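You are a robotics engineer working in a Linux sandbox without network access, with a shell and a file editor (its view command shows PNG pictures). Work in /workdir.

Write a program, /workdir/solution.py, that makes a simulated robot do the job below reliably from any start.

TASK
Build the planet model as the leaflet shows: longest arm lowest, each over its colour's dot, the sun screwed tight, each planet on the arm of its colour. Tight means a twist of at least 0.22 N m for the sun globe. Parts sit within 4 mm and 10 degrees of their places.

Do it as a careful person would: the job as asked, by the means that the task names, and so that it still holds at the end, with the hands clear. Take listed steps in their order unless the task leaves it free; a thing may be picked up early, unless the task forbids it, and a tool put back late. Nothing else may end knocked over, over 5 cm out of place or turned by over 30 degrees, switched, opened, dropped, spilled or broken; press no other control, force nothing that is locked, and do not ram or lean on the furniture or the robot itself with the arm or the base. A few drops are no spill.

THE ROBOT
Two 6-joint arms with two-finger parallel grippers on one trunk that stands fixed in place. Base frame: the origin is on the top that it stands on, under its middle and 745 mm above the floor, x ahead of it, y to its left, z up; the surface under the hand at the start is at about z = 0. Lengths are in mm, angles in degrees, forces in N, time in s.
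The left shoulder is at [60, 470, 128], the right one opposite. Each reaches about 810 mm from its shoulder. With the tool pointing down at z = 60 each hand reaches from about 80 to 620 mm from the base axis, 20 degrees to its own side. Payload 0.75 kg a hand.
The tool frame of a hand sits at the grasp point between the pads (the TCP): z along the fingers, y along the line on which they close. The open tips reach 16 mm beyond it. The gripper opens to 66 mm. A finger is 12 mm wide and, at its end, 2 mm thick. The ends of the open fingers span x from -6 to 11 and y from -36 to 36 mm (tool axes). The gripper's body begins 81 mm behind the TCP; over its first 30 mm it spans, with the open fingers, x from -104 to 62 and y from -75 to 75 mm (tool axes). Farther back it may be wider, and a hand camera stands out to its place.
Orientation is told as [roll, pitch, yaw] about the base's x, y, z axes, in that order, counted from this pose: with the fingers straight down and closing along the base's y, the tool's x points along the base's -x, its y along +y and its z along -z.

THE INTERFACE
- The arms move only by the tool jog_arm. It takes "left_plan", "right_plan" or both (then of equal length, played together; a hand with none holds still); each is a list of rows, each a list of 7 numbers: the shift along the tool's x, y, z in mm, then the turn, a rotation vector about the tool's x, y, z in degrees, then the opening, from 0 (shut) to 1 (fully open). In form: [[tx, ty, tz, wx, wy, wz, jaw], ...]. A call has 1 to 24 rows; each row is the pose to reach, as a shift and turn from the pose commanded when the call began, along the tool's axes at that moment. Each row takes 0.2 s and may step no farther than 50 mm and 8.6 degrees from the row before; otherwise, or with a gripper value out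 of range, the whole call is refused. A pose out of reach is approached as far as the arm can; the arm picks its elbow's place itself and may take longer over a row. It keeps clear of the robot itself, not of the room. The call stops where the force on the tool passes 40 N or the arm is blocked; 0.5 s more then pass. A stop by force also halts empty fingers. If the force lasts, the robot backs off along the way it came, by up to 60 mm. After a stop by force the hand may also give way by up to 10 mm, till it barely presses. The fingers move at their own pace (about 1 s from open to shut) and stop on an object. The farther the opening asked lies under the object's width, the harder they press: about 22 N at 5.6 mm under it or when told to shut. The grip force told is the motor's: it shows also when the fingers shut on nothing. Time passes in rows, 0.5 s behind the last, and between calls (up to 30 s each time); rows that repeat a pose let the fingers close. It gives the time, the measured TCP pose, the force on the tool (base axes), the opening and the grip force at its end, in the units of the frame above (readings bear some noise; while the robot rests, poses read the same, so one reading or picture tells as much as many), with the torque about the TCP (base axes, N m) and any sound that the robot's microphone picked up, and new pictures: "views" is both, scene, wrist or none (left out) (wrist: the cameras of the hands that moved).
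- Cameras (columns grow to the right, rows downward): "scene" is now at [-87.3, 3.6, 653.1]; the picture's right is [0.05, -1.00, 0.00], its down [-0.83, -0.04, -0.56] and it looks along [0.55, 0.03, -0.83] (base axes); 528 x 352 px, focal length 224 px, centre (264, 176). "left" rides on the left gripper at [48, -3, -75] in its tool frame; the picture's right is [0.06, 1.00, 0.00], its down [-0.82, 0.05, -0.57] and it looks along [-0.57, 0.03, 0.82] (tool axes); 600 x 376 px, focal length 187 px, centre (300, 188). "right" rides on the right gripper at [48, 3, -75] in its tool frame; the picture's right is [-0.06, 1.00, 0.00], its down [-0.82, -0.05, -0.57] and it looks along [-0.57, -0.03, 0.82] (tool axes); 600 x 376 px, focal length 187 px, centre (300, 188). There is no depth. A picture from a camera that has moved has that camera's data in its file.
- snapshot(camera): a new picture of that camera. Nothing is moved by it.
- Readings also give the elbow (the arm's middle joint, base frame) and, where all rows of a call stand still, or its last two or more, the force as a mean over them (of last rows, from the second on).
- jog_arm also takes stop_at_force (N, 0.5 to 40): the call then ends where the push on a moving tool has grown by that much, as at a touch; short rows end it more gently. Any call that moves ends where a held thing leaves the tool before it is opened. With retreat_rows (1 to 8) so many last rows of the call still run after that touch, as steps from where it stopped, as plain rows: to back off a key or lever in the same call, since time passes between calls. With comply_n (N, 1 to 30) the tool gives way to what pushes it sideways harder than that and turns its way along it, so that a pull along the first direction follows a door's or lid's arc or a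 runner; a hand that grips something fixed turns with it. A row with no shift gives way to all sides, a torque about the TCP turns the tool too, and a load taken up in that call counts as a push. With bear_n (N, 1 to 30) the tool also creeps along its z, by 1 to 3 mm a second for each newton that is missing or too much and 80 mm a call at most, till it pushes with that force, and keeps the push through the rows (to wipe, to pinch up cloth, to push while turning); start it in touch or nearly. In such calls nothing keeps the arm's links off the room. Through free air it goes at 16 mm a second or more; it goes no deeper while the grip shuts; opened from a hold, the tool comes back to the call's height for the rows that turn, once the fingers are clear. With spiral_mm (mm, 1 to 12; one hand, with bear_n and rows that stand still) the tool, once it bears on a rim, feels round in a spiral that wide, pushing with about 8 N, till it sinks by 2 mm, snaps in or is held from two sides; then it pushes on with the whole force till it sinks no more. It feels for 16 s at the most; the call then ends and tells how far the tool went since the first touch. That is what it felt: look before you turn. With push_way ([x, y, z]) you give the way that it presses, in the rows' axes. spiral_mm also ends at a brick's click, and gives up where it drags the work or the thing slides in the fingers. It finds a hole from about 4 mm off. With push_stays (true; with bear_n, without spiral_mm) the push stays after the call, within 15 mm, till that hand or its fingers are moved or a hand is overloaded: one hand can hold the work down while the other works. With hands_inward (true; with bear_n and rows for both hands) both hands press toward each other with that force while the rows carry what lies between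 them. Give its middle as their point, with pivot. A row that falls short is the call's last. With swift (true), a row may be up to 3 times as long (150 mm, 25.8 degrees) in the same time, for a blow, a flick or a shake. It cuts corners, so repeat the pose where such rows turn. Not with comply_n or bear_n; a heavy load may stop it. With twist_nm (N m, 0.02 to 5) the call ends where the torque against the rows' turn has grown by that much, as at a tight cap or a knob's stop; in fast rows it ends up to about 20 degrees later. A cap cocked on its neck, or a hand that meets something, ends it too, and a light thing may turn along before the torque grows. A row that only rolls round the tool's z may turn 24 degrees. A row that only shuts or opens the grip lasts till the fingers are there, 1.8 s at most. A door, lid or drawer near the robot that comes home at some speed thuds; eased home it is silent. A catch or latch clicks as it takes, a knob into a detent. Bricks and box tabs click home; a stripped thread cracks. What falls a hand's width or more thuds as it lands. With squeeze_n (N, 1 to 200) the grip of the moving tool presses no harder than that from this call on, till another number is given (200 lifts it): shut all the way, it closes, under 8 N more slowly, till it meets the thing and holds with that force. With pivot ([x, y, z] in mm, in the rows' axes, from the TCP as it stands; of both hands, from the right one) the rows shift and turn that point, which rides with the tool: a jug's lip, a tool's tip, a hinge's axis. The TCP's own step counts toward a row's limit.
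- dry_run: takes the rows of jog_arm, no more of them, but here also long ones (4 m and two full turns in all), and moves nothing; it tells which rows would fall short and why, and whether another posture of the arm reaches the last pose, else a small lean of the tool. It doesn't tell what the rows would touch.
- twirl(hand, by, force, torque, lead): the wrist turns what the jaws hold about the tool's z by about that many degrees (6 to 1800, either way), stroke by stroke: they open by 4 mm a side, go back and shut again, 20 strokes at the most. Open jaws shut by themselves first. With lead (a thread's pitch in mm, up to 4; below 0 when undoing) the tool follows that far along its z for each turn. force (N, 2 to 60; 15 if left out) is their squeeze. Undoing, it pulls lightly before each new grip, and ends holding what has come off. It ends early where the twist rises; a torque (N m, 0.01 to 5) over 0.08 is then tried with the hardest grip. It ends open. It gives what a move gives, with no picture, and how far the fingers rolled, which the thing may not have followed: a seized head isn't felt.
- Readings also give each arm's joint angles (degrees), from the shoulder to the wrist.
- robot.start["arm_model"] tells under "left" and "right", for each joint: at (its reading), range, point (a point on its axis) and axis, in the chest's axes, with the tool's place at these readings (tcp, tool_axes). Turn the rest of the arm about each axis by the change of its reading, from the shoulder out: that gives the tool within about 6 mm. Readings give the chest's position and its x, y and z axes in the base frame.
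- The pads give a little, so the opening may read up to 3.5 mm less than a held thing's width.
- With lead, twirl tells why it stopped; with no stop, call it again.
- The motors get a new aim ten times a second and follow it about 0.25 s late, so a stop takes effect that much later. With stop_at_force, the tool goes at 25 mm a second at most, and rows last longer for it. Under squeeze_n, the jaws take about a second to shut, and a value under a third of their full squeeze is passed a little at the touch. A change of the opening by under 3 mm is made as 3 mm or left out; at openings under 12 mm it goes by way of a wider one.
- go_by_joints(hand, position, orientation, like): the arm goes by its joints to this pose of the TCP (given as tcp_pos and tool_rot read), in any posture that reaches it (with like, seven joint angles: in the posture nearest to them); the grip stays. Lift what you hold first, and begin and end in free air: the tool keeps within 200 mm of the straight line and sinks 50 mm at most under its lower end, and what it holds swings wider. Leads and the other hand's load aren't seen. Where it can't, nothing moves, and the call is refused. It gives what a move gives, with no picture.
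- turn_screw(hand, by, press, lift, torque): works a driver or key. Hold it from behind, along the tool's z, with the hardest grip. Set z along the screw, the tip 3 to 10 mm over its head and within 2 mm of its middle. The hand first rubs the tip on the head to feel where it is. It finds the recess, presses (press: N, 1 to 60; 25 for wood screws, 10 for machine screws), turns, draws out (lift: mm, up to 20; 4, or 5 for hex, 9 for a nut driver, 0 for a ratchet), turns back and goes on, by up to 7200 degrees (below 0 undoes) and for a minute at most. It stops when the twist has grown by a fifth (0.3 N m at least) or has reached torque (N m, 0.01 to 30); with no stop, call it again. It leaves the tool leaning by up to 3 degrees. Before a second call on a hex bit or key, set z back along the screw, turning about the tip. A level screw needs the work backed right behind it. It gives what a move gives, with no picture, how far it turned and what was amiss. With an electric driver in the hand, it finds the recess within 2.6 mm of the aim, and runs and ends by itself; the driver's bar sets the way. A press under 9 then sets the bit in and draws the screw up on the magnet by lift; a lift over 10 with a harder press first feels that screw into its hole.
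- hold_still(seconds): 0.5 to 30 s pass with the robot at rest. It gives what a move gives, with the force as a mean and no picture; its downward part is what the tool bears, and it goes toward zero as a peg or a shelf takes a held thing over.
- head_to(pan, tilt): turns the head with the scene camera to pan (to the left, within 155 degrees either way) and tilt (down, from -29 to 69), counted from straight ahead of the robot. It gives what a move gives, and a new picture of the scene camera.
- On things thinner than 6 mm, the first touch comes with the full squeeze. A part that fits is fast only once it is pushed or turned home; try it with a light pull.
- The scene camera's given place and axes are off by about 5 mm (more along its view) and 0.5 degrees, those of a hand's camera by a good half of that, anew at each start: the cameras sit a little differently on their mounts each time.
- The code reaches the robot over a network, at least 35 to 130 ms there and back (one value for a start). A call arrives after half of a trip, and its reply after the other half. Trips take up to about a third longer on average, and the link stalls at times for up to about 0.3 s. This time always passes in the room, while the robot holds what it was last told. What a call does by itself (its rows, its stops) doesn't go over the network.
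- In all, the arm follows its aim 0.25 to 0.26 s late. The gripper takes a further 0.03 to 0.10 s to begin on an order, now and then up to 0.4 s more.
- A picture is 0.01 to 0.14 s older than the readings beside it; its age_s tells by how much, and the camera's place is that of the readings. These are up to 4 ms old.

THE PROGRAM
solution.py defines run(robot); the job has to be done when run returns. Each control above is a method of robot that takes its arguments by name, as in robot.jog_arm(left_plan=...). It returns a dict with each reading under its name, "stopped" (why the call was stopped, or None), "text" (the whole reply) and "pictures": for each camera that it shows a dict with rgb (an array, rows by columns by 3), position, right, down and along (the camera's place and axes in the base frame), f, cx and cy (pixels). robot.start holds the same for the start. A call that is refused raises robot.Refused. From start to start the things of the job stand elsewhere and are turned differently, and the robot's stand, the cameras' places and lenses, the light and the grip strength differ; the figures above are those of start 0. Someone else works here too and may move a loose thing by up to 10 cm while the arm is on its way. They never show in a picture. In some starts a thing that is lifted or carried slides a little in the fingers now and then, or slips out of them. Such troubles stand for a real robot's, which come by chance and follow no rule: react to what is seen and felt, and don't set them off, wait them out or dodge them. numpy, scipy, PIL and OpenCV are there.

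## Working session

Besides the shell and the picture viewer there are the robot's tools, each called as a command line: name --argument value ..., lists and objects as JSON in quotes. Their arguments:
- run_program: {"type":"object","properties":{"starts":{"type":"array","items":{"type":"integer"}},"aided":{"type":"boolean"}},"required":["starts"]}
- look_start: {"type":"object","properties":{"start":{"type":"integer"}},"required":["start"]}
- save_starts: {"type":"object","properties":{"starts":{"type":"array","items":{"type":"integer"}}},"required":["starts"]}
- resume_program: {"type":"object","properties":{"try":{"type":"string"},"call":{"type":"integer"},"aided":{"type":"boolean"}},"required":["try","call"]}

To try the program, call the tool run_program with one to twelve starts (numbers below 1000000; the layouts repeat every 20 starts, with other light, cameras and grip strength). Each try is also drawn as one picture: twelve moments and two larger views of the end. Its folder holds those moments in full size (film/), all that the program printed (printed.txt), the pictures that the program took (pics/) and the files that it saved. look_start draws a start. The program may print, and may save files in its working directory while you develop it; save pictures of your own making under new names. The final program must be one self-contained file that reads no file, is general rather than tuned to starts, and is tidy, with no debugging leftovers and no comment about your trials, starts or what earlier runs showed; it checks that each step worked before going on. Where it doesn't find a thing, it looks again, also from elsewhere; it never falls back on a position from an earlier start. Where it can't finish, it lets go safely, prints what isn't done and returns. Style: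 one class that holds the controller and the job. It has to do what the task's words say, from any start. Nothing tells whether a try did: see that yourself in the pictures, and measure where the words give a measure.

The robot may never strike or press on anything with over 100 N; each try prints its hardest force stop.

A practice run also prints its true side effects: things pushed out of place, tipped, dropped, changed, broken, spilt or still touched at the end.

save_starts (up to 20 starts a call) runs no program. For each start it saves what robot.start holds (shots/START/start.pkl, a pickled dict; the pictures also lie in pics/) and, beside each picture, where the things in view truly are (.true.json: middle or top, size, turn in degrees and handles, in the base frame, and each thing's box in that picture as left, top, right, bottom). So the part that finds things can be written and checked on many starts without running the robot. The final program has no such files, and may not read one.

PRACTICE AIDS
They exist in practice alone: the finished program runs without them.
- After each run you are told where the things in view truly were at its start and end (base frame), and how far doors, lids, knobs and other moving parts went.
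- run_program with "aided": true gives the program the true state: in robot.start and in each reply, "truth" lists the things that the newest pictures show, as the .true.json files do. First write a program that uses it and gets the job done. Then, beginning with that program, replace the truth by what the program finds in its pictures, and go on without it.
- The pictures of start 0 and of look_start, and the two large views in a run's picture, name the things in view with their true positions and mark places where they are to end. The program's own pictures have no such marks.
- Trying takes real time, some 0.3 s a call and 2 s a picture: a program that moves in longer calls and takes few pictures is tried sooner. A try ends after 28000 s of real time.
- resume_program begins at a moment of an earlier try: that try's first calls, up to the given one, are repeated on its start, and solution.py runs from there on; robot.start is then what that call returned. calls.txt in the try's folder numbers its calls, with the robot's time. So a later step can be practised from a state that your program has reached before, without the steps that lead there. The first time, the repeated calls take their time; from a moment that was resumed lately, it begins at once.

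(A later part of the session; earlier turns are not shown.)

```bash
cd /workdir && cat src/00_head.py src/10_motion.py
```

```text
"""Builds the planet model: eight arms on the post, the sun on top, a planet on each arm.

Lengths are in mm and angles in degrees. Poses are 4 x 4 matrices.
"""
import re

import cv2
import numpy as np
from numpy.linalg import inv, norm
from scipy import ndimage
from scipy.optimize import least_squares
from scipy.spatial.transform import Rotation

UP = np.array([0.0, 0.0, 1.0])
JOINTS = [0, 1, 3, 4, 5, 6]
# how far each joint misses its aim when it is nudged
JOINT_SCATTER = np.array([0.06, 0.12, 0.15, 0.1, 0.12, 0.12])
SHOULDER = {"left": np.array([60.0, 470.0, 128.0]), "right": np.array([60.0, -470.0, 128.0])}
# within this distance of a shoulder or the mast, the hand may meet the robot's own body
NEAR_BODY = 215.0
# sections of a finger in the tool's axes: z, from x, to x, from y, to y (y from the pad outward)
FINGER = [(16, -2, 9, 0, 1.5), (-48, -26, 28, 2, 26), (-81, -21, 21, 2, 27)]
# the outline of an open finger's end as the hand's camera sees it, and the x at which the pads grip best
FINGERTIP = np.array([[-8.4, 33, -24], [-1.65, 33, 16], [8.65, 33, 16], [14.55, 39.8, -8]])
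FINGERTIPS, PAD_MIDDLE = np.array([FINGERTIP, FINGERTIP[::-1] * [1, -1, 1]]), 2.0
# the gripper as boxes (from, to) in the tool's axes, mirrored in y; the first five ride with the fingers
GRIPPER = np.array([
    [[-3, 0, 8], [9.5, 4, 16]], [[-6, 0, 0], [12, 6, 8]], [[-11, 0, -16], [16, 12, 0]], [[-19, 0, -32], [22, 19, -16]],
    [[-26, 0, -81], [28, 27, -32]], [[-22, 0, -105], [22, 75, -81]], [[20, 0, -95], [62, 14, -72]],
    [[-110, 0, -135], [-20, 28, -90]], [[-42, 0, -240], [42, 42, -100]]], float)

DISC_RADIUS, DISC_TOP = 100.0, 18.0
HEX_TOP, POST_TOP = 102.0, 119.0
BOARD_TOP, HOLDER_TOP = 8.0, 22.0
# half the size of the kit's two boards, the holders on the globes' board and the hubs' places on the arms' board
BOARD = np.array([150.0, 120.0])
HOLDERS = np.array([[x, y, HOLDER_TOP] for x in (-100, 0, 100) for y in (-80, 0, 80)])
SLOTS = {"yellow": (-129, -87), "purple": (-129, -29), "orange": (-129, 29), "teal": (-129, 87),
         "blue": (129, -87), "grey": (129, -29), "red": (129, 29), "white": (129, 87)}
DOT_RADIUS = 8.8
# colour: (direction on the disc, distance of the dot from the post, colour of the dot)
DOTS = {
    "purple": (0, 86, (60, 45, 120)), "teal": (180, 86, (55, 140, 135)),
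    "yellow": (120, 86, (160, 140, 50)), "orange": (300, 86, (165, 95, 45)),
    "red": (60, 86, (150, 45, 35)), "blue": (240, 86, (35, 80, 150)),
    "white": (0, 62, (170, 165, 150)), "grey": (180, 62, (100, 95, 90)),
}

# colour: (distance from the hub to the cup, height of the cup's rim), lowest arm first
ARMS = {"purple": (156, 94.8), "teal": (140, 83.6), "yellow": (124, 72.5), "orange": (108, 61.3),
        "red": (92, 50.2), "blue": (79, 39.0), "white": (66, 27.9), "grey": (53, 16.7)}
HUB_RADIUS, HUB_HEIGHT, HUB_FLATS, BORE_RADIUS, STACK_PITCH = 13.9, 11.0, 24.2, 7.08, 11.1
CUP_RADIUS, CUP_HEIGHT = 5.75, 14.0
# colour: radius
GLOBES = {"purple": 13.5, "teal": 14.0, "yellow": 16.4, "orange": 19.5, "red": 8.9, "blue": 11.45, "white": 10.9,
          "grey": 7.95, "sun": 24.0}
PEG_LENGTH, NECK_LENGTH, RING_RADIUS = 12.0, 14.0, 27.0
# the wrist's stroke in screwing, and the twist (N m) that the sun is tightened to
STROKE, TWIST = 280.0, 0.33
# how far from its arm's direction the hand may stand off a planet's cup, to keep clear of the sun
APPROACH = {"grey": 45, "white": 95, "blue": 105}
BASE, SUN = ("base", "dark"), ("globe", "sun")
PLANETS = [("globe", colour) for colour in reversed(ARMS)]
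HANDS = {"arm": "left", "globe": "right"}
PARTS = [("arm", colour) for colour in ARMS] + [SUN] + PLANETS
# material: (hue, its spread, least saturation), with the disc's white dot as neutral
HUES = {"purple": (82, 11, 0.55), "teal": (178, 16, 0.35), "yellow": (-83.5, 5, 0.55), "orange": (-56, 8, 0.55),
        "red": (-11, 15, 0.5), "blue": (130, 16, 0.5), "brass": (-72, 17, 0.65), "sun": (-76, 7, 1.45),
        "green": (180, 40, 0.4)}
MARKINGS = {"red": ["white"], "blue": ["white", "green"]}


def rot(vector):
    """Rotation matrix of a rotation vector."""
    return cv2.Rodrigues(np.radians(np.asarray(vector, float)))[0]


def rotvec(matrix):
    """Rotation vector of a rotation matrix."""
    m = matrix[:3, :3]
    v = np.array([m[2, 1] - m[1, 2], m[0, 2] - m[2, 0], m[1, 0] - m[0, 1]]) / 2
    if np.trace(m) < -0.9:
        return np.degrees(cv2.Rodrigues(np.ascontiguousarray(m))[0].ravel())
    return np.degrees(v * np.arctan2(norm(v), (np.trace(m) - 1) / 2) / max(norm(v), 1e-12))


def frame(place=(0, 0, 0), turn=(0, 0, 0)):
    """Pose from a place and a rotation vector or matrix."""
    pose = np.eye(4)
    pose[:3, :3] = rot(turn) if np.ndim(turn) == 1 else turn
    pose[:3, 3] = place
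    return pose


def nudge(six):
    return frame(six[:3], six[3:6])


def apply(pose, points):
    return np.asarray(points, float) @ pose[:3, :3].T + pose[:3, 3]


def unit(vectors):
    vectors = np.asarray(vectors, float)
    return vectors / np.maximum(norm(vectors, axis=-1, keepdims=True), 1e-9)


def heading(angle):
    angle = np.radians(angle)
    return np.stack([np.cos(angle), np.sin(angle), 0 * angle], -1)


def azimuth(vector):
    return np.degrees(np.arctan2(vector[1], vector[0]))


def wrap(angle):
    return (angle + 180) % 360 - 180


def tool_turn(direction, lean):
    """Fingers down, then tipped toward `direction` by `lean`; the hand's camera trails behind."""
    return rot([0, 0, direction]) @ rot([0, -lean, 0]) @ np.diag([-1.0, 1.0, -1.0])


def soft(value, width):
    """A smooth step from 0 to 1 at value 0."""
    return 0.5 + 0.5 * np.tanh(value / width)


def across(direction):
    """Two unit vectors at right angles to a direction, or to each of many."""
    first = unit(np.cross(direction, [0.36, 0.48, -0.8]) + 1e-7)
    return np.stack([first, unit(np.cross(direction, first))], -2)


def pointed(pose, axis):
    """A pose after the smallest turn about its origin that takes its z to this axis."""
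    pivot = np.cross(pose[:3, 2], axis) + 1e-9 * pose[:3, 0]
    return frame(pose[:3, 3], rot(unit(pivot) * np.degrees(np.arctan2(norm(pivot), pose[:3, 2] @ axis))) @ pose[:3, :3])


def tilt(pose):
    return np.degrees(np.arccos(np.clip(pose[2, 2], -1, 1)))


def circle(radius, height=0.0, count=24):
    return heading(np.arange(count) * 360 / count) * radius + UP * height


def solids_of(part):
    """A part as convex solids (material, corners, radius of a ball); an earlier one hides a later one.

    A rim is a sharp edge on a hub's top, a far rim the one that shows through its bore.
    An arm's origin is under its hub, with x toward its cup. A globe's is its centre, with its peg down.
    """
    kind, colour = part

    def rod(material, radius, low, high, x=0.0, count=24):
        return material, np.vstack([circle(radius, low, count), circle(radius, high, count)]) + [x, 0, 0], 0

    if kind == "base":
        return [("dot " + name, heading(angle) * distance + circle(DOT_RADIUS, DISC_TOP, 36), 0)
                for name, (angle, distance, _) in DOTS.items()]
    if kind == "arm":
        reach, height = ARMS[colour]
        bar = np.array([[x, y, z] for x in (10, reach + 3.7) for y in (-3.6, 3.6) for z in (0, 3)])
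        bore = heading(np.arange(30, 360, 60.0)) * BORE_RADIUS
        return [("hole in " + colour, circle(3.2, height) + [reach, 0, 0], 0),
                rod(colour, CUP_RADIUS, height - CUP_HEIGHT, height, reach), rod("brass", 2, 3, height - 13, reach, 12),
                ("rim", bore + UP * HUB_HEIGHT, 0), ("far rim", bore, 0), ("rim", circle(HUB_RADIUS, HUB_HEIGHT, 36), 0),
                rod("brass", HUB_RADIUS, 0, HUB_HEIGHT, count=36), (colour, bar, 0)]
    radius = GLOBES[colour]
    ball = (colour, np.zeros((1, 3)), radius)
    if colour == "sun":
        return [("brass", *ball[1:]), rod("brass", 10, -radius - NECK_LENGTH, 0)]
    tip = -radius - PEG_LENGTH
    peg = ("brass", np.vstack([circle(3, -radius), circle(3, tip + 1), circle(2.2, tip)]), 0)
    if colour != "yellow":
        return [ball, peg]
    dome = [circle(radius * np.cos(angle), radius * np.sin(angle), 36) for angle in np.radians(np.arange(3, 90, 8))]
    return [(colour, np.vstack(dome), 0), rod(None, RING_RADIUS, -0.8, 0.8, count=36), ball, peg]


def screens_of(part, pose):
    """A part's solids at a pose, as things that only hide others."""
    return [(None, apply(pose, corners), radius) for material, corners, radius in solids_of(part) if "rim" not in str(material)]


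def spheres_of(part):
    """A part as rows of spheres (x, y, z, radius), in the same frame as its solids."""
    kind, colour = part
    if kind == "base":
        groups = [(np.linspace([0, 0, 25], [0, 0, 98], 10), 7), ([[0, 0, 108], [0, 0, POST_TOP - 4.5]], 4.5)]
    elif kind == "arm":
        reach, height = ARMS[colour]
        groups = [(circle(8.5, 5.5, 6), 5.5), (np.linspace([17, 0, 0.5], [reach, 0, 0.5], reach // 7), 3.5),
                  (np.linspace([reach, 0, 3], [reach, 0, height - 13], int(height // 7)), 3),
                  ([[reach, 0, height - 9], [reach, 0, height - 5]], 6.5)]
    else:
        radius = GLOBES[colour]
        groups = [([[0, 0, 0]], radius), (-UP * np.array([[radius + 3], [radius + 9]]), 3)]
        groups += {"yellow": [(circle(RING_RADIUS - 2.5, 0, 24), 2.5)],
                   "sun": [(circle(6, 4 - radius - NECK_LENGTH, 8), 4)]}.get(colour, [])
    return np.vstack([np.c_[points, np.full(len(points), radius)] for points, radius in groups])


def placed(part, pose):
    spheres = spheres_of(part)
    return np.c_[apply(pose, spheres[:, :3]), spheres[:, 3]]


def lowest(part, pose):
    """Height of a part's lowest point."""
    return min(apply(pose, corners)[:, 2].min() - radius for _, corners, radius in solids_of(part))


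def foot_of(colour):
    """The end of a globe's peg or neck, in its own frame."""
    return -UP * (GLOBES[colour] + (NECK_LENGTH if colour == "sun" else PEG_LENGTH))


def slant_of(axis):
    """How far a held globe's foot is turned toward the hand's camera, for its axis in the tool's frame."""
    return np.degrees(np.arctan2(-axis[0], -axis[2]))


def least_slant(colour):
    """The slant from which the hand's camera sees a held globe's foot."""
    return {"sun": 19.0, "yellow": 35.0}.get(colour, 3 + 1.3 * GLOBES[colour])


def backed(tool, distance):
    return tool @ frame([0, 0, -distance])


def raised(pose, height):
    return frame(UP * height) @ pose


def name_of(part):
    return "the sun" if part == SUN else f"the {part[1]} {part[0]}"


class Trouble(Exception):
    """A step could not be done."""


class PlanetModelBuilder:
    """The controller of both arms and the job that it does."""

    def __init__(self, robot):
        self.robot = robot
        self.reading = robot.start
        self.chain, self.mount, self.first_angles, self.errors, self.white = {}, {}, {}, {}, {}
        self.command, self.jaw, self.drag = {}, {}, {}
        self.base, self.lost_base, self.leeway = None, False, 24.0
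        # loose parts in the room's frame, mounted parts in the base's frame, each hand's part in its tool's frame
        self.loose, self.mounted, self.held = {}, {}, {}
        self.boards, self.failed_grips, self.trouble = {}, [], None
        self.ready, self.tight = False, False
        # how many pictures in a row have failed to show the held part well
        self.unseen = 0
        for hand in SHOULDER:
            model = robot.start["arm_model"][hand]
            chest = np.array([0.0, 0.0, SHOULDER[hand][2]])
            axes = unit(np.array(model["axis"])[JOINTS])
            left, _, right = np.linalg.svd(np.array(model["tool_axes"]).T)
            tool = frame(model["tcp"] + chest, left @ right)
            self.chain[hand] = (np.array(model["at"])[JOINTS], np.array(model["point"])[JOINTS] + chest,
                                axes, tool, np.array(model["range"])[JOINTS])
            self.mount[hand] = inv(tool) @ self.stated_camera(robot.start["pictures"][hand])
            # the joints' offsets (6), the arm's shift (3) and the camera's offset on its mount (6)
            self.errors[hand] = np.zeros(15)
            self.first_angles[hand] = self.command[hand] = self.joints(hand)
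            self.jaw[hand] = 1.0
            self.drag[hand] = np.zeros((2, 6))

    # ------------------------------------------------------------------ kinematics

    def forward(self, hand, angles, jacobian=False):
        """Tool pose as the robot reckons it and, if asked, its change per degree of each joint."""
        rest, points, axes, tool, _ = self.chain[hand]
        pose, lines = np.eye(4), []
        for point, axis, angle in zip(points, axes, angles - rest):
            lines.append((pose[:3, :3] @ point + pose[:3, 3], pose[:3, :3] @ axis))
            turn = rot(axis * angle)
            pose = pose @ frame(point - turn @ point, turn)
        pose = pose @ tool
        if not jacobian:
            return pose
        points, axes = np.array(lines).transpose(1, 0, 2)
        return pose, np.vstack([np.radians(np.cross(axes, pose[:3, 3] - points)).T, axes.T])

    def inverse(self, hand, pose, seed):
        """Joint angles near `seed` for which the robot reckons this pose; None if there are none."""
        angles = np.array(seed, float)
        for _ in range(25):
            now, jacobian = self.forward(hand, angles, True)
            error = np.r_[pose[:3, 3] - now[:3, 3], rotvec(pose[:3, :3] @ now[:3, :3].T)]
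            if abs(error).max() < 1e-3:
                return angles
            step = np.linalg.lstsq(jacobian, error, rcond=1e-6)[0]
            angles += step * min(1.0, 30 / abs(step).max())
        return None

    def true_pose(self, hand, angles, errors=None):
        """Where the tool truly is at these joint readings."""
        errors = self.errors[hand] if errors is None else errors
        return frame(errors[6:9]) @ self.forward(hand, angles + errors[:6])

    def true_angles(self, hand, pose, seed):
        """Joint readings near `seed` at which the tool truly has this pose, or None."""
        errors = self.errors[hand]
        angles = self.inverse(hand, frame(-errors[6:9]) @ pose, seed + errors[:6])
        return None if angles is None else angles - errors[:6]

    def posture(self, hand, pose, margin=6.0):
        """Joint readings for a true pose, elbow up and clear of the limits; None if it is out of reach."""
        wrist = pose[:3, 3] - 200 * pose[:3, 2] - SHOULDER[hand]
        if not (100 < norm(wrist[:2]) and norm(wrist) < 601 - 2 * margin):
            return None
        axes, limits = self.chain[hand][2], self.chain[hand][4]
        seed = np.array([azimuth(wrist) * axes[0, 2], 0, 90, 0, 80, 0])
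        straight, jacobian = self.forward(hand, seed, True)
        left = straight[:3, :3].T @ pose[:3, :3]
        seed[5] = np.degrees(np.arctan2(left[1, 0] - left[0, 1], left[0, 0] + left[1, 1])) * (jacobian[3:, 5] @ straight[:3, 2])
        angles = self.true_angles(hand, pose, seed)
        if angles is None:
            return None
        angles = wrap(angles)
        inside = (angles > limits[:, 0] + margin) & (angles < limits[:, 1] - margin)
        return angles if inside.all() and angles[4] > 12 and abs(angles[3]) < 75 else None

    def joints(self, hand):
        """Joint readings, refined by the finer reading of the tool's pose."""
        roll, pitch, yaw = self.reading[hand + "_tool_rot"]
        turn = rot([0, 0, yaw]) @ rot([0, pitch, 0]) @ rot([roll, 0, 0]) @ tool_turn(0, 0)
        coarse = np.array(self.reading[hand + "_joint angles"])[JOINTS]
        fine = self.inverse(hand, frame(self.reading[hand + "_tcp_pos"], turn), coarse)
        return coarse if fine is None else fine

    def tool(self, hand):
        return self.true_pose(hand, self.joints(hand))

    # ------------------------------------------------------------------ motion

    def dead_band(self, hand, angles):
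        """How far a joint's command must lead it to move it down (first row) or up (second row)."""
        pose, jacobian = self.forward(hand, angles, True)
        weight = -np.degrees(jacobian[2] + np.cross(jacobian[3:].T, np.radians(-120 * pose[:3, 2]))[:, 2]) / 1000
        low = [-0.19, min(-5.7 * weight[1], -0.5), -0.9, -0.12 - 5 * weight[3], -0.22 - 6 * weight[4], -0.2]
        high = [0.16, 0.35 - 1.35 * weight[1], 0.15, 0.14 - 5 * weight[3], 0.22 - 6 * weight[4], 0.18]
        return np.array([low, high]) + self.drag[hand]

    def send(self, hand, commands, look=False, **options):
        """Plays a list of joint commands as rows of jog_arm."""
        rows, last = [], self.command[hand]
        for angles in commands:
            for count in range(1, 200):
                poses = [self.forward(hand, each) for each in np.linspace(last, angles, count + 1)]
                steps = [inv(start) @ end for start, end in zip(poses, poses[1:])]
                if all(norm(step[:3, 3]) < 46 and norm(rotvec(step)) < 8 for step in steps) and abs(angles - last).max() < 20 * count:
                    break
            rows += list(np.linspace(last, angles, count + 1)[1:])
            last = angles
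        while rows:
            size = -(-len(rows) // -(-len(rows) // 22))
            batch, rows = rows[:size], rows[size:]
            origin = inv(self.forward(hand, self.command[hand]))
            steps = [origin @ self.forward(hand, angles) for angles in batch]
            plan = [[*map(float, step[:3, 3]), *map(float, rotvec(step)), float(self.jaw[hand])] for step in steps]
            views = "wrist" if look and not rows else "none"
            self.reading = self.robot.jog_arm(**{hand + "_plan": plan}, views=views, **options)
            self.command[hand] = batch[-1]
            reason = self.reading["stopped"] or ("out of reach" in self.reading["text"] and "out of reach")
            if reason:
                self.take_command(hand)
                raise Trouble(f"the {hand} hand was stopped: {reason}")
        return self.view(hand) if look else None

    def take_command(self, hand):
        """Gives a hand an absolute order to stay where it is, so that its command is known exactly."""
        angles = self.joints(hand)
        angles = angles + self.dead_band(hand, angles).mean(0)
        pose = self.forward(hand, angles)
        turn = Rotation.from_matrix(pose[:3, :3] @ tool_turn(0, 0)).as_euler("xyz", degrees=True)
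        try:
            self.reading = self.robot.go_by_joints(hand=hand, position=pose[:3, 3].tolist(), orientation=turn.tolist(),
                                                   like=np.insert(angles, 2, 0).tolist())
        except self.robot.Refused as refusal:
            self.note("refused", refusal)
        self.command[hand] = angles

    def follow(self, hand, path, look=False, rest=0, **options):
        """Takes the joints along a path, leading each one by its friction in the way that it goes."""
        now = self.joints(hand)
        lead, commands = self.command[hand] - now, []
        for index, angles in enumerate(path):
            low, high = self.dead_band(hand, angles)
            change = angles - now
            moving = abs(change) > 0.015
            before, lead = lead, np.where(moving, np.where(change > 0, high, low), np.clip(lead, low + 0.05, high - 0.05))
            if index == 0 and abs(lead - before).max() > 0.7:
                commands += [now + before + (lead - before) * share for share in (0.45, 0.8)]
            now = np.where(moving, angles, now)
            commands.append(now + lead)
        return self.send(hand, commands + commands[-1:] * rest, look, **options)

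    def swing(self, hand, start, goal):
        """A path of small steps that is straight in the joints' angles."""
        way = np.array([self.forward(hand, angles)[:3, 3] for angles in np.linspace(start, goal, 6)])
        turn = norm(rotvec(inv(self.forward(hand, start)) @ self.forward(hand, goal)))
        count = int(max(norm(np.diff(way, axis=0), axis=1).sum() / 30, abs(goal - start).max() / 7, turn / 6.5)) + 1
        return list(np.linspace(start, goal, count + 1)[1:])

    def above(self, hand, angles, height):
        """Joint readings with the tool that much higher, drawn in or out as far as its reach demands."""
        pose = raised(self.true_pose(hand, angles), height)
        inward = unit((SHOULDER[hand] - pose[:3, 3]) * [1, 1, 0])
        for shift in (0, 15, -15, 30, -30, 50, -50, 75, 100, 130):
            found = self.posture(hand, frame(inward * shift) @ pose, 2.0)
            if found is not None and abs(found - angles).max() < 90:
                return found
        return angles

    def exit_from(self, hand, angles, level):
        """Waypoints from a pose up to a level and out of the robot's own way, where the hand can turn freely."""
        pose = self.true_pose(hand, angles)
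        way = [angles, self.above(hand, angles, level - pose[2, 3]) if level > pose[2, 3] + 5 else angles]
        pose = self.true_pose(hand, way[-1])
        outward = (pose[:3, 3] - SHOULDER[hand]) * [1, 1, 0]
        outside = self.posture(hand, frame(unit(outward) * (NEAR_BODY - norm(outward))) @ pose, 2.0) if norm(outward) < NEAR_BODY else None
        return way if outside is None else way + [outside]

    def travel(self, hand, pose, look=False):
        """Goes to a pose through free air, rising on the way as far as the things in the room demand."""
        goal, now = self.posture(hand, pose, 2.0), self.joints(hand)
        if goal is None:
            raise Trouble(f"the {hand} hand can't reach {np.round(pose[:3, 3])}")
        obstacles, best = self.obstacles(), (-np.inf, None)
        for level in (0, 130, 160, 190, 220, 250, 290):
            way = self.exit_from(hand, now, level) + self.exit_from(hand, goal, level)[::-1]
            legs = [self.swing(hand, start, end) for start, end in zip(way, way[1:])]
            room = min(self.room(hand, self.true_pose(hand, angles), obstacles) for angles in way[1:2] + sum(legs[1:-1], []))
            if room > best[0] + 2:
                best = (room, sum(legs, []))
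            if room > 18:
                break
        path = [now]
        for angles in best[1]:
            path += [angles] if abs(angles - path[-1]).max() > 1e-6 else []
        ending = [goal + (path[max(len(path) - 2, 0)] - goal) * share for share in (0.4, 0.1, 0)]
        return self.follow(hand, path[1:-1] + ending, look, rest=1)

    def hover(self, hand, pose, height):
        """Goes to a place above a pose, or as nearly above it as the arm reaches."""
        angles = self.posture(hand, pose, 1.0)
        if angles is None:
            raise Trouble(f"the {hand} hand can't reach {np.round(pose[:3, 3])}")
        self.travel(hand, self.true_pose(hand, self.above(hand, angles, height)))

    def glide(self, hand, pose, step=10.0, look=False, **options):
        """Goes to a pose in a straight line, `step` mm a row."""
        start, angles = self.tool(hand), self.joints(hand)
        shift, turn = pose[:3, 3] - start[:3, 3], rotvec(pose[:3, :3] @ start[:3, :3].T)
        count = int(max(norm(shift) / step, norm(turn) / min(6, step))) + 1
        shares = np.linspace(0, 1, count + 1)[1:]
        if norm(shift) / count > 3:
            shares = np.r_[shares[:-1], 1 - 0.4 / count, 1 - 0.12 / count, 1]
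        path = []
        for share in shares:
            angles = self.true_angles(hand, frame(start[:3, 3] + shift * share, rot(turn * share) @ start[:3, :3]), angles)
            if angles is None:
                raise Trouble(f"the {hand} hand can't reach {np.round(pose[:3, 3])}")
            path.append(angles)
        return self.follow(hand, path, look, **options)

    def point_jacobian(self, hand, point):
        """Change of a point of the tool, and of the tool's turn, per degree of each joint."""
        tool, jacobian = self.forward(hand, self.joints(hand) + self.errors[hand][:6], True)
        jacobian[:3] += np.radians(np.cross(jacobian[3:].T, tool[:3, :3] @ np.asarray(point, float))).T
        return jacobian

    def settle(self, hand, pose, point=(0, 0, 0), within=0.35, height=1.5, turn=1.0, tries=6):
        """Nudges the sticky joints until a point of the tool lies where `pose` puts it; returns what is left, level."""
        scale = np.array([1 / within, 1 / within, 1 / height, 1 / turn, 1 / turn, 1 / turn])
        for attempt in range(tries + 1):
            now, tool = self.joints(hand), self.tool(hand)
            error = np.r_[apply(pose, point) - apply(tool, point), rotvec(pose[:3, :3] @ tool[:3, :3].T)]
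            if attempt == tries or max(norm((error * scale)[:2]), abs(error * scale)[2:].max()) < 1 + 0.07 * attempt:
                break
            jacobian = self.point_jacobian(hand, point) * scale[:, None]
            best = (np.inf, None)
            for free in np.array(np.meshgrid(*[[False, True]] * 6)).reshape(6, -1).T[1:]:
                change = np.zeros(6)
                change[free] = np.linalg.lstsq(jacobian[:, free], error * scale, rcond=None)[0]
                scatter = (norm(jacobian, axis=0) * JOINT_SCATTER)[free]
                cost = norm(jacobian @ change - error * scale) ** 2 + 0.4 * norm(scatter) ** 2
                best = min(best, (cost, change), key=lambda pair: pair[0])
            self.follow(hand, [now + best[1]])
            self.learn_drag(hand, now, best[1])
        return norm(error[:2])

    def learn_drag(self, hand, before, wanted):
        """Corrects the dead band by what a small free move of the joints fell short or overshot."""
        missed = wanted - (self.joints(hand) - before)
        for joint in np.nonzero(abs(wanted) > 0.015)[0]:
            side = int(wanted[joint] > 0)
            self.drag[hand][side, joint] += np.clip(0.25 * missed[joint], -0.06, 0.06)
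        self.drag[hand] = np.clip(self.drag[hand], -0.3, 0.3)

    def sink(self, hand, depth, point=(0, 0, 0), step=1.0, **options):
        """Lowers a point of the tool by the shoulder alone, which leaves it in line; returns its height."""
        now, slope = self.joints(hand), self.point_jacobian(hand, point)[2, 1]
        count = int(abs(depth) / step) + 1
        self.follow(hand, [now - np.eye(6)[1] * depth / slope * share for share in np.linspace(0, 1, count + 1)[1:]], **options)
        return apply(self.tool(hand), point)[2]

    def grip(self, hand, opening, look=False, **options):
        """Sets the fingers' opening in mm and returns what they reached."""
        self.jaw[hand] = float(np.clip(opening / 66, 0, 1))
        self.send(hand, [self.command[hand]] * 2, look, **options)
        return self.reading[hand + "_gripper_width"]

    def note(self, *words):
        pass

    def checkpoint(self, part):
        pass
```

```bash
cd /workdir && cat src/20_camera.py
```

```text
    # ------------------------------------------------------------------ cameras

    @staticmethod
    def stated_camera(picture):
        left, _, right = np.linalg.svd(np.array([picture["right"], picture["down"], picture["along"]]).T)
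        return frame(picture["position"], left @ right)

    def view(self, camera):
        """The newest picture of a camera, with the joint readings that go with it."""
        picture = self.reading["pictures"][camera]
        view = {"camera": camera, "image": picture["rgb"].astype(np.float32), "f": picture["f"],
                "middle": np.array([picture["cx"], picture["cy"]]) - 0.5, "pose": self.stated_camera(picture)}
        if camera != "scene":
            view["angles"] = self.inverse(camera, view["pose"] @ inv(self.mount[camera]), self.joints(camera))
            view["width"] = self.reading[camera + "_gripper_width"]
            self.place_view(view)
        return view

    def place_view(self, view):
        hand = view["camera"]
        view["tool"] = self.true_pose(hand, view["angles"])
        view["pose"] = view["tool"] @ self.mount[hand] @ nudge(self.errors[hand][9:])

    def look(self, camera):
        self.reading = {**self.reading, **self.robot.snapshot(camera=camera)}
        return self.view(camera)

    @staticmethod
    def project(view, points):
        local = (np.asarray(points) - view["pose"][:3, 3]) @ view["pose"][:3, :3]
        return local[..., :2] / np.maximum(local[..., 2:], 1.0) * view["f"] + view["middle"]

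    @staticmethod
    def rays(view, pixels):
        flat = (np.asarray(pixels, float) - view["middle"]) / view["f"]
        return unit(np.concatenate([flat, np.ones(flat.shape[:-1] + (1,))], -1) @ view["pose"][:3, :3].T)

    def on_level(self, view, pixels, height):
        """Where the rays through these pixels meet a level plane."""
        rays, eye = self.rays(view, pixels), view["pose"][:3, 3]
        return eye + rays * (height - eye[2]) / np.minimum(rays[..., 2:], -0.02)

    @staticmethod
    def sample(image, pixels):
        """Values of a picture at sub-pixel places; NaN outside it."""
        flat = pixels.reshape(-1, 2)[:, ::-1].T
        layers = image.reshape(image.shape[:2] + (-1,))
        values = [ndimage.map_coordinates(layers[..., i], flat, order=1, cval=np.nan) for i in range(layers.shape[2])]
        return np.stack(values, -1).reshape(pixels.shape[:-1] + image.shape[2:])

    # ------------------------------------------------------------------ the base

    @staticmethod
    def dot_places():
        return np.array([heading(angle) * radius + UP * DISC_TOP for angle, radius, _ in DOTS.values()])

    def search_base(self, view, near, span):
        """Rough pose of the base within `span` of a place, by its dark disc and its ring of dots."""
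        cell, half = 2.0, span + 110
        grid = np.mgrid[-half:half:cell, -half:half:cell]
        points = np.stack([near[0] + grid[1], near[1] + grid[0], np.full_like(grid[0], DISC_TOP)], -1)
        plan = cv2.GaussianBlur(np.nan_to_num(self.sample(view["image"], self.project(view, points))), (0, 0), 1.2)
        red, blue, top = plan[..., 0], plan[..., 2], plan.max(2)
        navy = (blue > red * 1.15 + 1) & (top < 95) & (blue > 16)
        wood = (red > blue * 1.2) & (top > 45)
        if navy.sum() < 500:
            return None
        radius = np.hypot(*np.mgrid[-55:56, -55:56]) * cell
        disc = cv2.filter2D(np.float32(navy - 1.5 * wood), -1, np.float32(radius < 97), borderType=0)
        disc += 2 * cv2.filter2D(np.float32(1.0 * wood - navy), -1, np.float32(radius > 101), borderType=0) * 0.5
        row, column = np.unravel_index(disc.argmax(), disc.shape)
        ground = np.median(plan[navy], 0)
        shade = plan / (plan.sum(2, keepdims=True) + 1e-3)
        bright = np.clip(norm(plan - ground, axis=2) / 40, 0, 1) * (top > 1.3 * ground.max())
        around = cv2.blur(np.float32(navy), (15, 15))
        maps = [np.pad(cv2.dilate(np.float32(bright * np.minimum(around * 3, 1) * np.exp(
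            -(norm(shade - np.array(colour) / sum(colour), axis=2) / 0.1) ** 2)), np.ones((3, 3))), 60)
            for _, _, colour in DOTS.values()]
        best = (0, None)
        for angle in range(0, 360, 2):
            cells = np.round(self.dot_places() @ rot([0, 0, angle]).T / cell).astype(int)
            score = sum(m[row + y + 50:row + y + 71, column + x + 50:column + x + 71] for m, (x, y, _) in zip(maps, cells))
            score = cv2.GaussianBlur(score, (0, 0), 1)
            if score.max() > best[0]:
                y, x = np.unravel_index(score.argmax(), score.shape)
                place = [near[0] - half + (column + x - 10) * cell, near[1] - half + (row + y - 10) * cell, 0]
                best = (score.max(), frame(place, [0, 0, angle]))
        return best[1] if best[0] > 1.5 else None

    def find_dots(self, view, base, reach):
        """Indices and exact pixels of the dots that show, searched within `reach` of where `base` puts them."""
        spokes = heading(np.arange(0, 360, 15.0))
        radii = np.arange(DOT_RADIUS - reach, DOT_RADIUS + reach, 0.25)
        basis, every = np.c_[spokes[:, :2], np.ones(len(spokes))], np.arange(len(spokes))
        indices, pixels = [], []
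        for index, middle in enumerate(self.dot_places()):
            good = np.zeros(1)
            for _ in range(2):
                lines = self.sample(view["image"], self.project(view, apply(base, middle + radii[:, None] * spokes[:, None])))
                if np.isnan(lines).any():
                    good = np.zeros(1)
                    break
                inner = np.median(lines[:, :3].reshape(-1, 3), 0)
                outer = np.median(lines[:, -8:-4].reshape(-1, 3), 0)
                share = (lines - outer) @ (inner - outer) / (norm(inner - outer) ** 2 + 1e-6)
                edge = np.argmax(share < 0.5, 1)
                good = (edge > 2) & (edge < len(radii) - 7) & (norm(inner - outer) > 20)
                edge = np.clip(edge, 1, len(radii) - 7)
                good &= norm(lines[every, edge + 6] - outer, axis=1) < 0.3 * norm(inner - outer)
                if good.sum() < 10:
                    break
                found = radii[edge] - 0.25 * (0.5 - share[every, edge]) / (share[every, edge - 1] - share[every, edge] + 1e-9)
                for _ in range(3):
                    circle = np.linalg.lstsq(basis[good], found[good], rcond=None)[0]
                    miss = abs(found - basis @ circle)
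                    good &= miss < max(0.35, 2.5 * np.median(miss[good]))
                middle = middle + [circle[0], circle[1], 0]
            if good.sum() >= 14 and abs(circle[2] - DOT_RADIUS) < 0.9:
                indices.append(index)
                pixels.append(self.project(view, apply(base, middle)))
        return np.array(indices, int), np.array(pixels).reshape(-1, 2)

    def sight_base(self, view, guess, tilt=0.02):
        """Fits the base to the dots in one picture; returns its pose there and the dots, or None."""
        pose = guess
        for reach in (7, 5, 4):
            indices, pixels = self.find_dots(view, pose, reach)
            if len(indices) < 3:
                return None
            dots = self.dot_places()[indices]

            def misses(six):
                seen = self.project(view, apply(guess @ nudge(six), dots)) - pixels
                return np.r_[seen.ravel(), six * [0.002, 0.002, tilt / 3, tilt, tilt, 0.002]]

            fit = least_squares(misses, np.zeros(6), loss="soft_l1", f_scale=0.2)
            pose = guess @ nudge(fit.x)
        good = norm(fit.fun[:-6].reshape(-1, 2), axis=1) < 0.5
        return (pose, indices[good], pixels[good]) if good.sum() >= 3 else None

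    def find_fingertips(self, views):
        """Pixels of the open fingers' corners, which stand dark against all that passes behind them."""
        light = np.percentile([view["image"].mean(2) for view in views], 75, axis=0) ** 2
        view = {**views[0], "pose": self.mount[views[0]["camera"]]}
        points = np.linspace(FINGERTIPS[:, :-1], FINGERTIPS[:, 1:], 12)[2:-2]
        normals = unit(np.diff(self.project(view, FINGERTIPS), axis=1))[..., ::-1] * [1, -1]
        normals *= np.sign((normals[0, 0] * (view["middle"] - self.project(view, FINGERTIP[0]))).sum())

        def pixels(guesses, places):
            return np.array([self.project({**view, "pose": view["pose"] @ frame(guess[:3], [0, 0, guess[3]])}, places)
                             for guess in guesses])

        def contrast(guesses, gap):
            lines = pixels(guesses, points)
            step = self.sample(light, lines + gap * normals) - self.sample(light, lines - gap * normals)
            return step.mean((1, 2, 3))

        guess = np.zeros(4)
        for gap, spread in ((5, 1.0), (2, 0.3), (1, 0.1)):
            guess = self.climb(lambda trials: contrast(trials, gap), guess, np.array([2.5, 2.5, 5, 1]) * spread)[0]
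        return pixels([guess], FINGERTIPS)[0]

    def solve_calibration(self, hand, sightings, fingertips):
        """Fits the arm's errors and the base's places to the dots and fingertips as they were seen.

        Returns the cost, the errors and the base's last place.
        """
        guesses = {sighting["stand"]: sighting["base"] for sighting in sightings}
        spread = np.r_[0.6, 0.6, 0.6, 3, 3, 3, 15, 15, 15, 3, 3, 4, 0.35, 0.35, 0.35, np.full(3 * len(guesses), 80)]
        first = self.forward(hand, self.first_angles[hand])

        def base_of(values, stand):
            x, y, yaw = values[15 + 3 * stand:][:3]
            return frame(guesses[stand][:3, 3] * [1, 1, 0] + [x, y, 0], [0, 0, azimuth(guesses[stand][:3, 0]) + yaw])

        def misses(values):
            out = [values / spread, (self.true_pose(hand, self.first_angles[hand], values) - first)[:3, 3] / 3]
            mount = self.mount[hand] @ nudge(values[9:15])
            out.append((self.project({**sightings[0], "pose": mount}, FINGERTIPS) - fingertips).ravel() / 0.4)
            for sighting in sightings:
                pose = self.true_pose(hand, sighting["angles"], values) @ mount
                dots = apply(base_of(values, sighting["stand"]), self.dot_places()[sighting["dots"]])
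                out.append((self.project({**sighting, "pose": pose}, dots) - sighting["pixels"]).ravel() / 0.2)
            return np.concatenate(out)

        start = np.r_[self.errors[hand], np.zeros(3 * len(guesses))]
        fit = least_squares(misses, least_squares(misses, start, x_scale=spread, max_nfev=6).x,
                            loss="soft_l1", f_scale=2.0, x_scale=spread, max_nfev=8)
        return 2 * fit.cost, fit.x[:15], base_of(fit.x, sightings[-1]["stand"])

    def park(self, hand):
        self.travel(hand, frame([330, np.sign(SHOULDER[hand][1]) * 420, 290], tool_turn(0, 0)))

    def calibrate(self, hand, fingertips):
        """Looks at the base from several sides and postures to learn where the hand and its camera truly are."""
        sightings, cost = [], 0.0
        # turn of the view, its slant from the vertical, its distance, and the sideways tip of the hand
        for turn, slant, distance, tip in ((0, 30, 330, 0), (-55, 25, 300, 10), (-100, 15, 270, -8), (-30, 45, 330, -15),
                                           (0, 15, 260, 0), (35, 45, 330, 15), (100, 15, 270, 8), (55, 25, 300, -10)):
            middle = self.base[:3, 3]
            direction = azimuth(middle - SHOULDER[hand]) + turn
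            eye = middle + distance * (UP * np.cos(np.radians(slant)) - heading(direction) * np.sin(np.radians(slant)))
            for back in range(0, 200, 20):
                place = eye - back * unit((middle - SHOULDER[hand]) * [1, 1, 0])
                sight = unit(middle - place)
                side = unit(np.cross(sight, heading(direction)))
                aim = frame(place, np.c_[-side, np.cross(sight, -side), sight]) @ frame(turn=[-18, 0, 0])
                pose = aim @ frame(turn=[0, 0, tip]) @ inv(self.mount[hand])
                if self.posture(hand, pose) is not None:
                    break
            else:
                continue
            view = self.travel(hand, pose, look=True)
            sightings, cost = self.add_sighting(view, sightings, cost, fingertips)
        if len(sightings) < 4:
            raise Trouble(f"the {hand} camera doesn't see the base")
        self.white[hand] = np.nanmedian([sighting["white"] for sighting in sightings], 0)

    def add_sighting(self, view, sightings, cost, fingertips):
        """Takes a picture of the base into the calibration, allowing that the base may have been moved."""
        hand, rough = view["camera"], self.search_base(view, self.base[:3, 3], 140)
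        seen = None if rough is None else self.sight_base(view, rough)
        if not seen or len(seen[1]) < 4:
            self.note("no sighting", hand)
            return sightings, cost
        colours = dict(zip(seen[1], self.sample(cv2.blur(view["image"], (3, 3)), seen[2])))
        new = {**view, "image": None, "base": seen[0], "dots": seen[1], "pixels": seen[2],
               "white": colours.get(list(DOTS).index("white"), np.full(3, np.nan))}
        stand = sightings[-1]["stand"] if sightings else 0
        choices = [sightings + [{**new, "stand": stand}]]
        fits = [self.solve_calibration(hand, choices[0], fingertips)]
        if sightings and fits[0][0] > cost + 80:
            choices.append(sightings + [{**new, "stand": stand + 1}])
            fits.append(self.solve_calibration(hand, choices[1], fingertips))
        pick = int(len(fits) > 1 and fits[1][0] < fits[0][0] - 60)
        cost, self.errors[hand], self.base = fits[pick]
        self.note("sighting", hand, len(seen[1]), [round(fit[0]) for fit in fits], self.base[:2, 3], self.errors[hand])
        return choices[pick], cost
```

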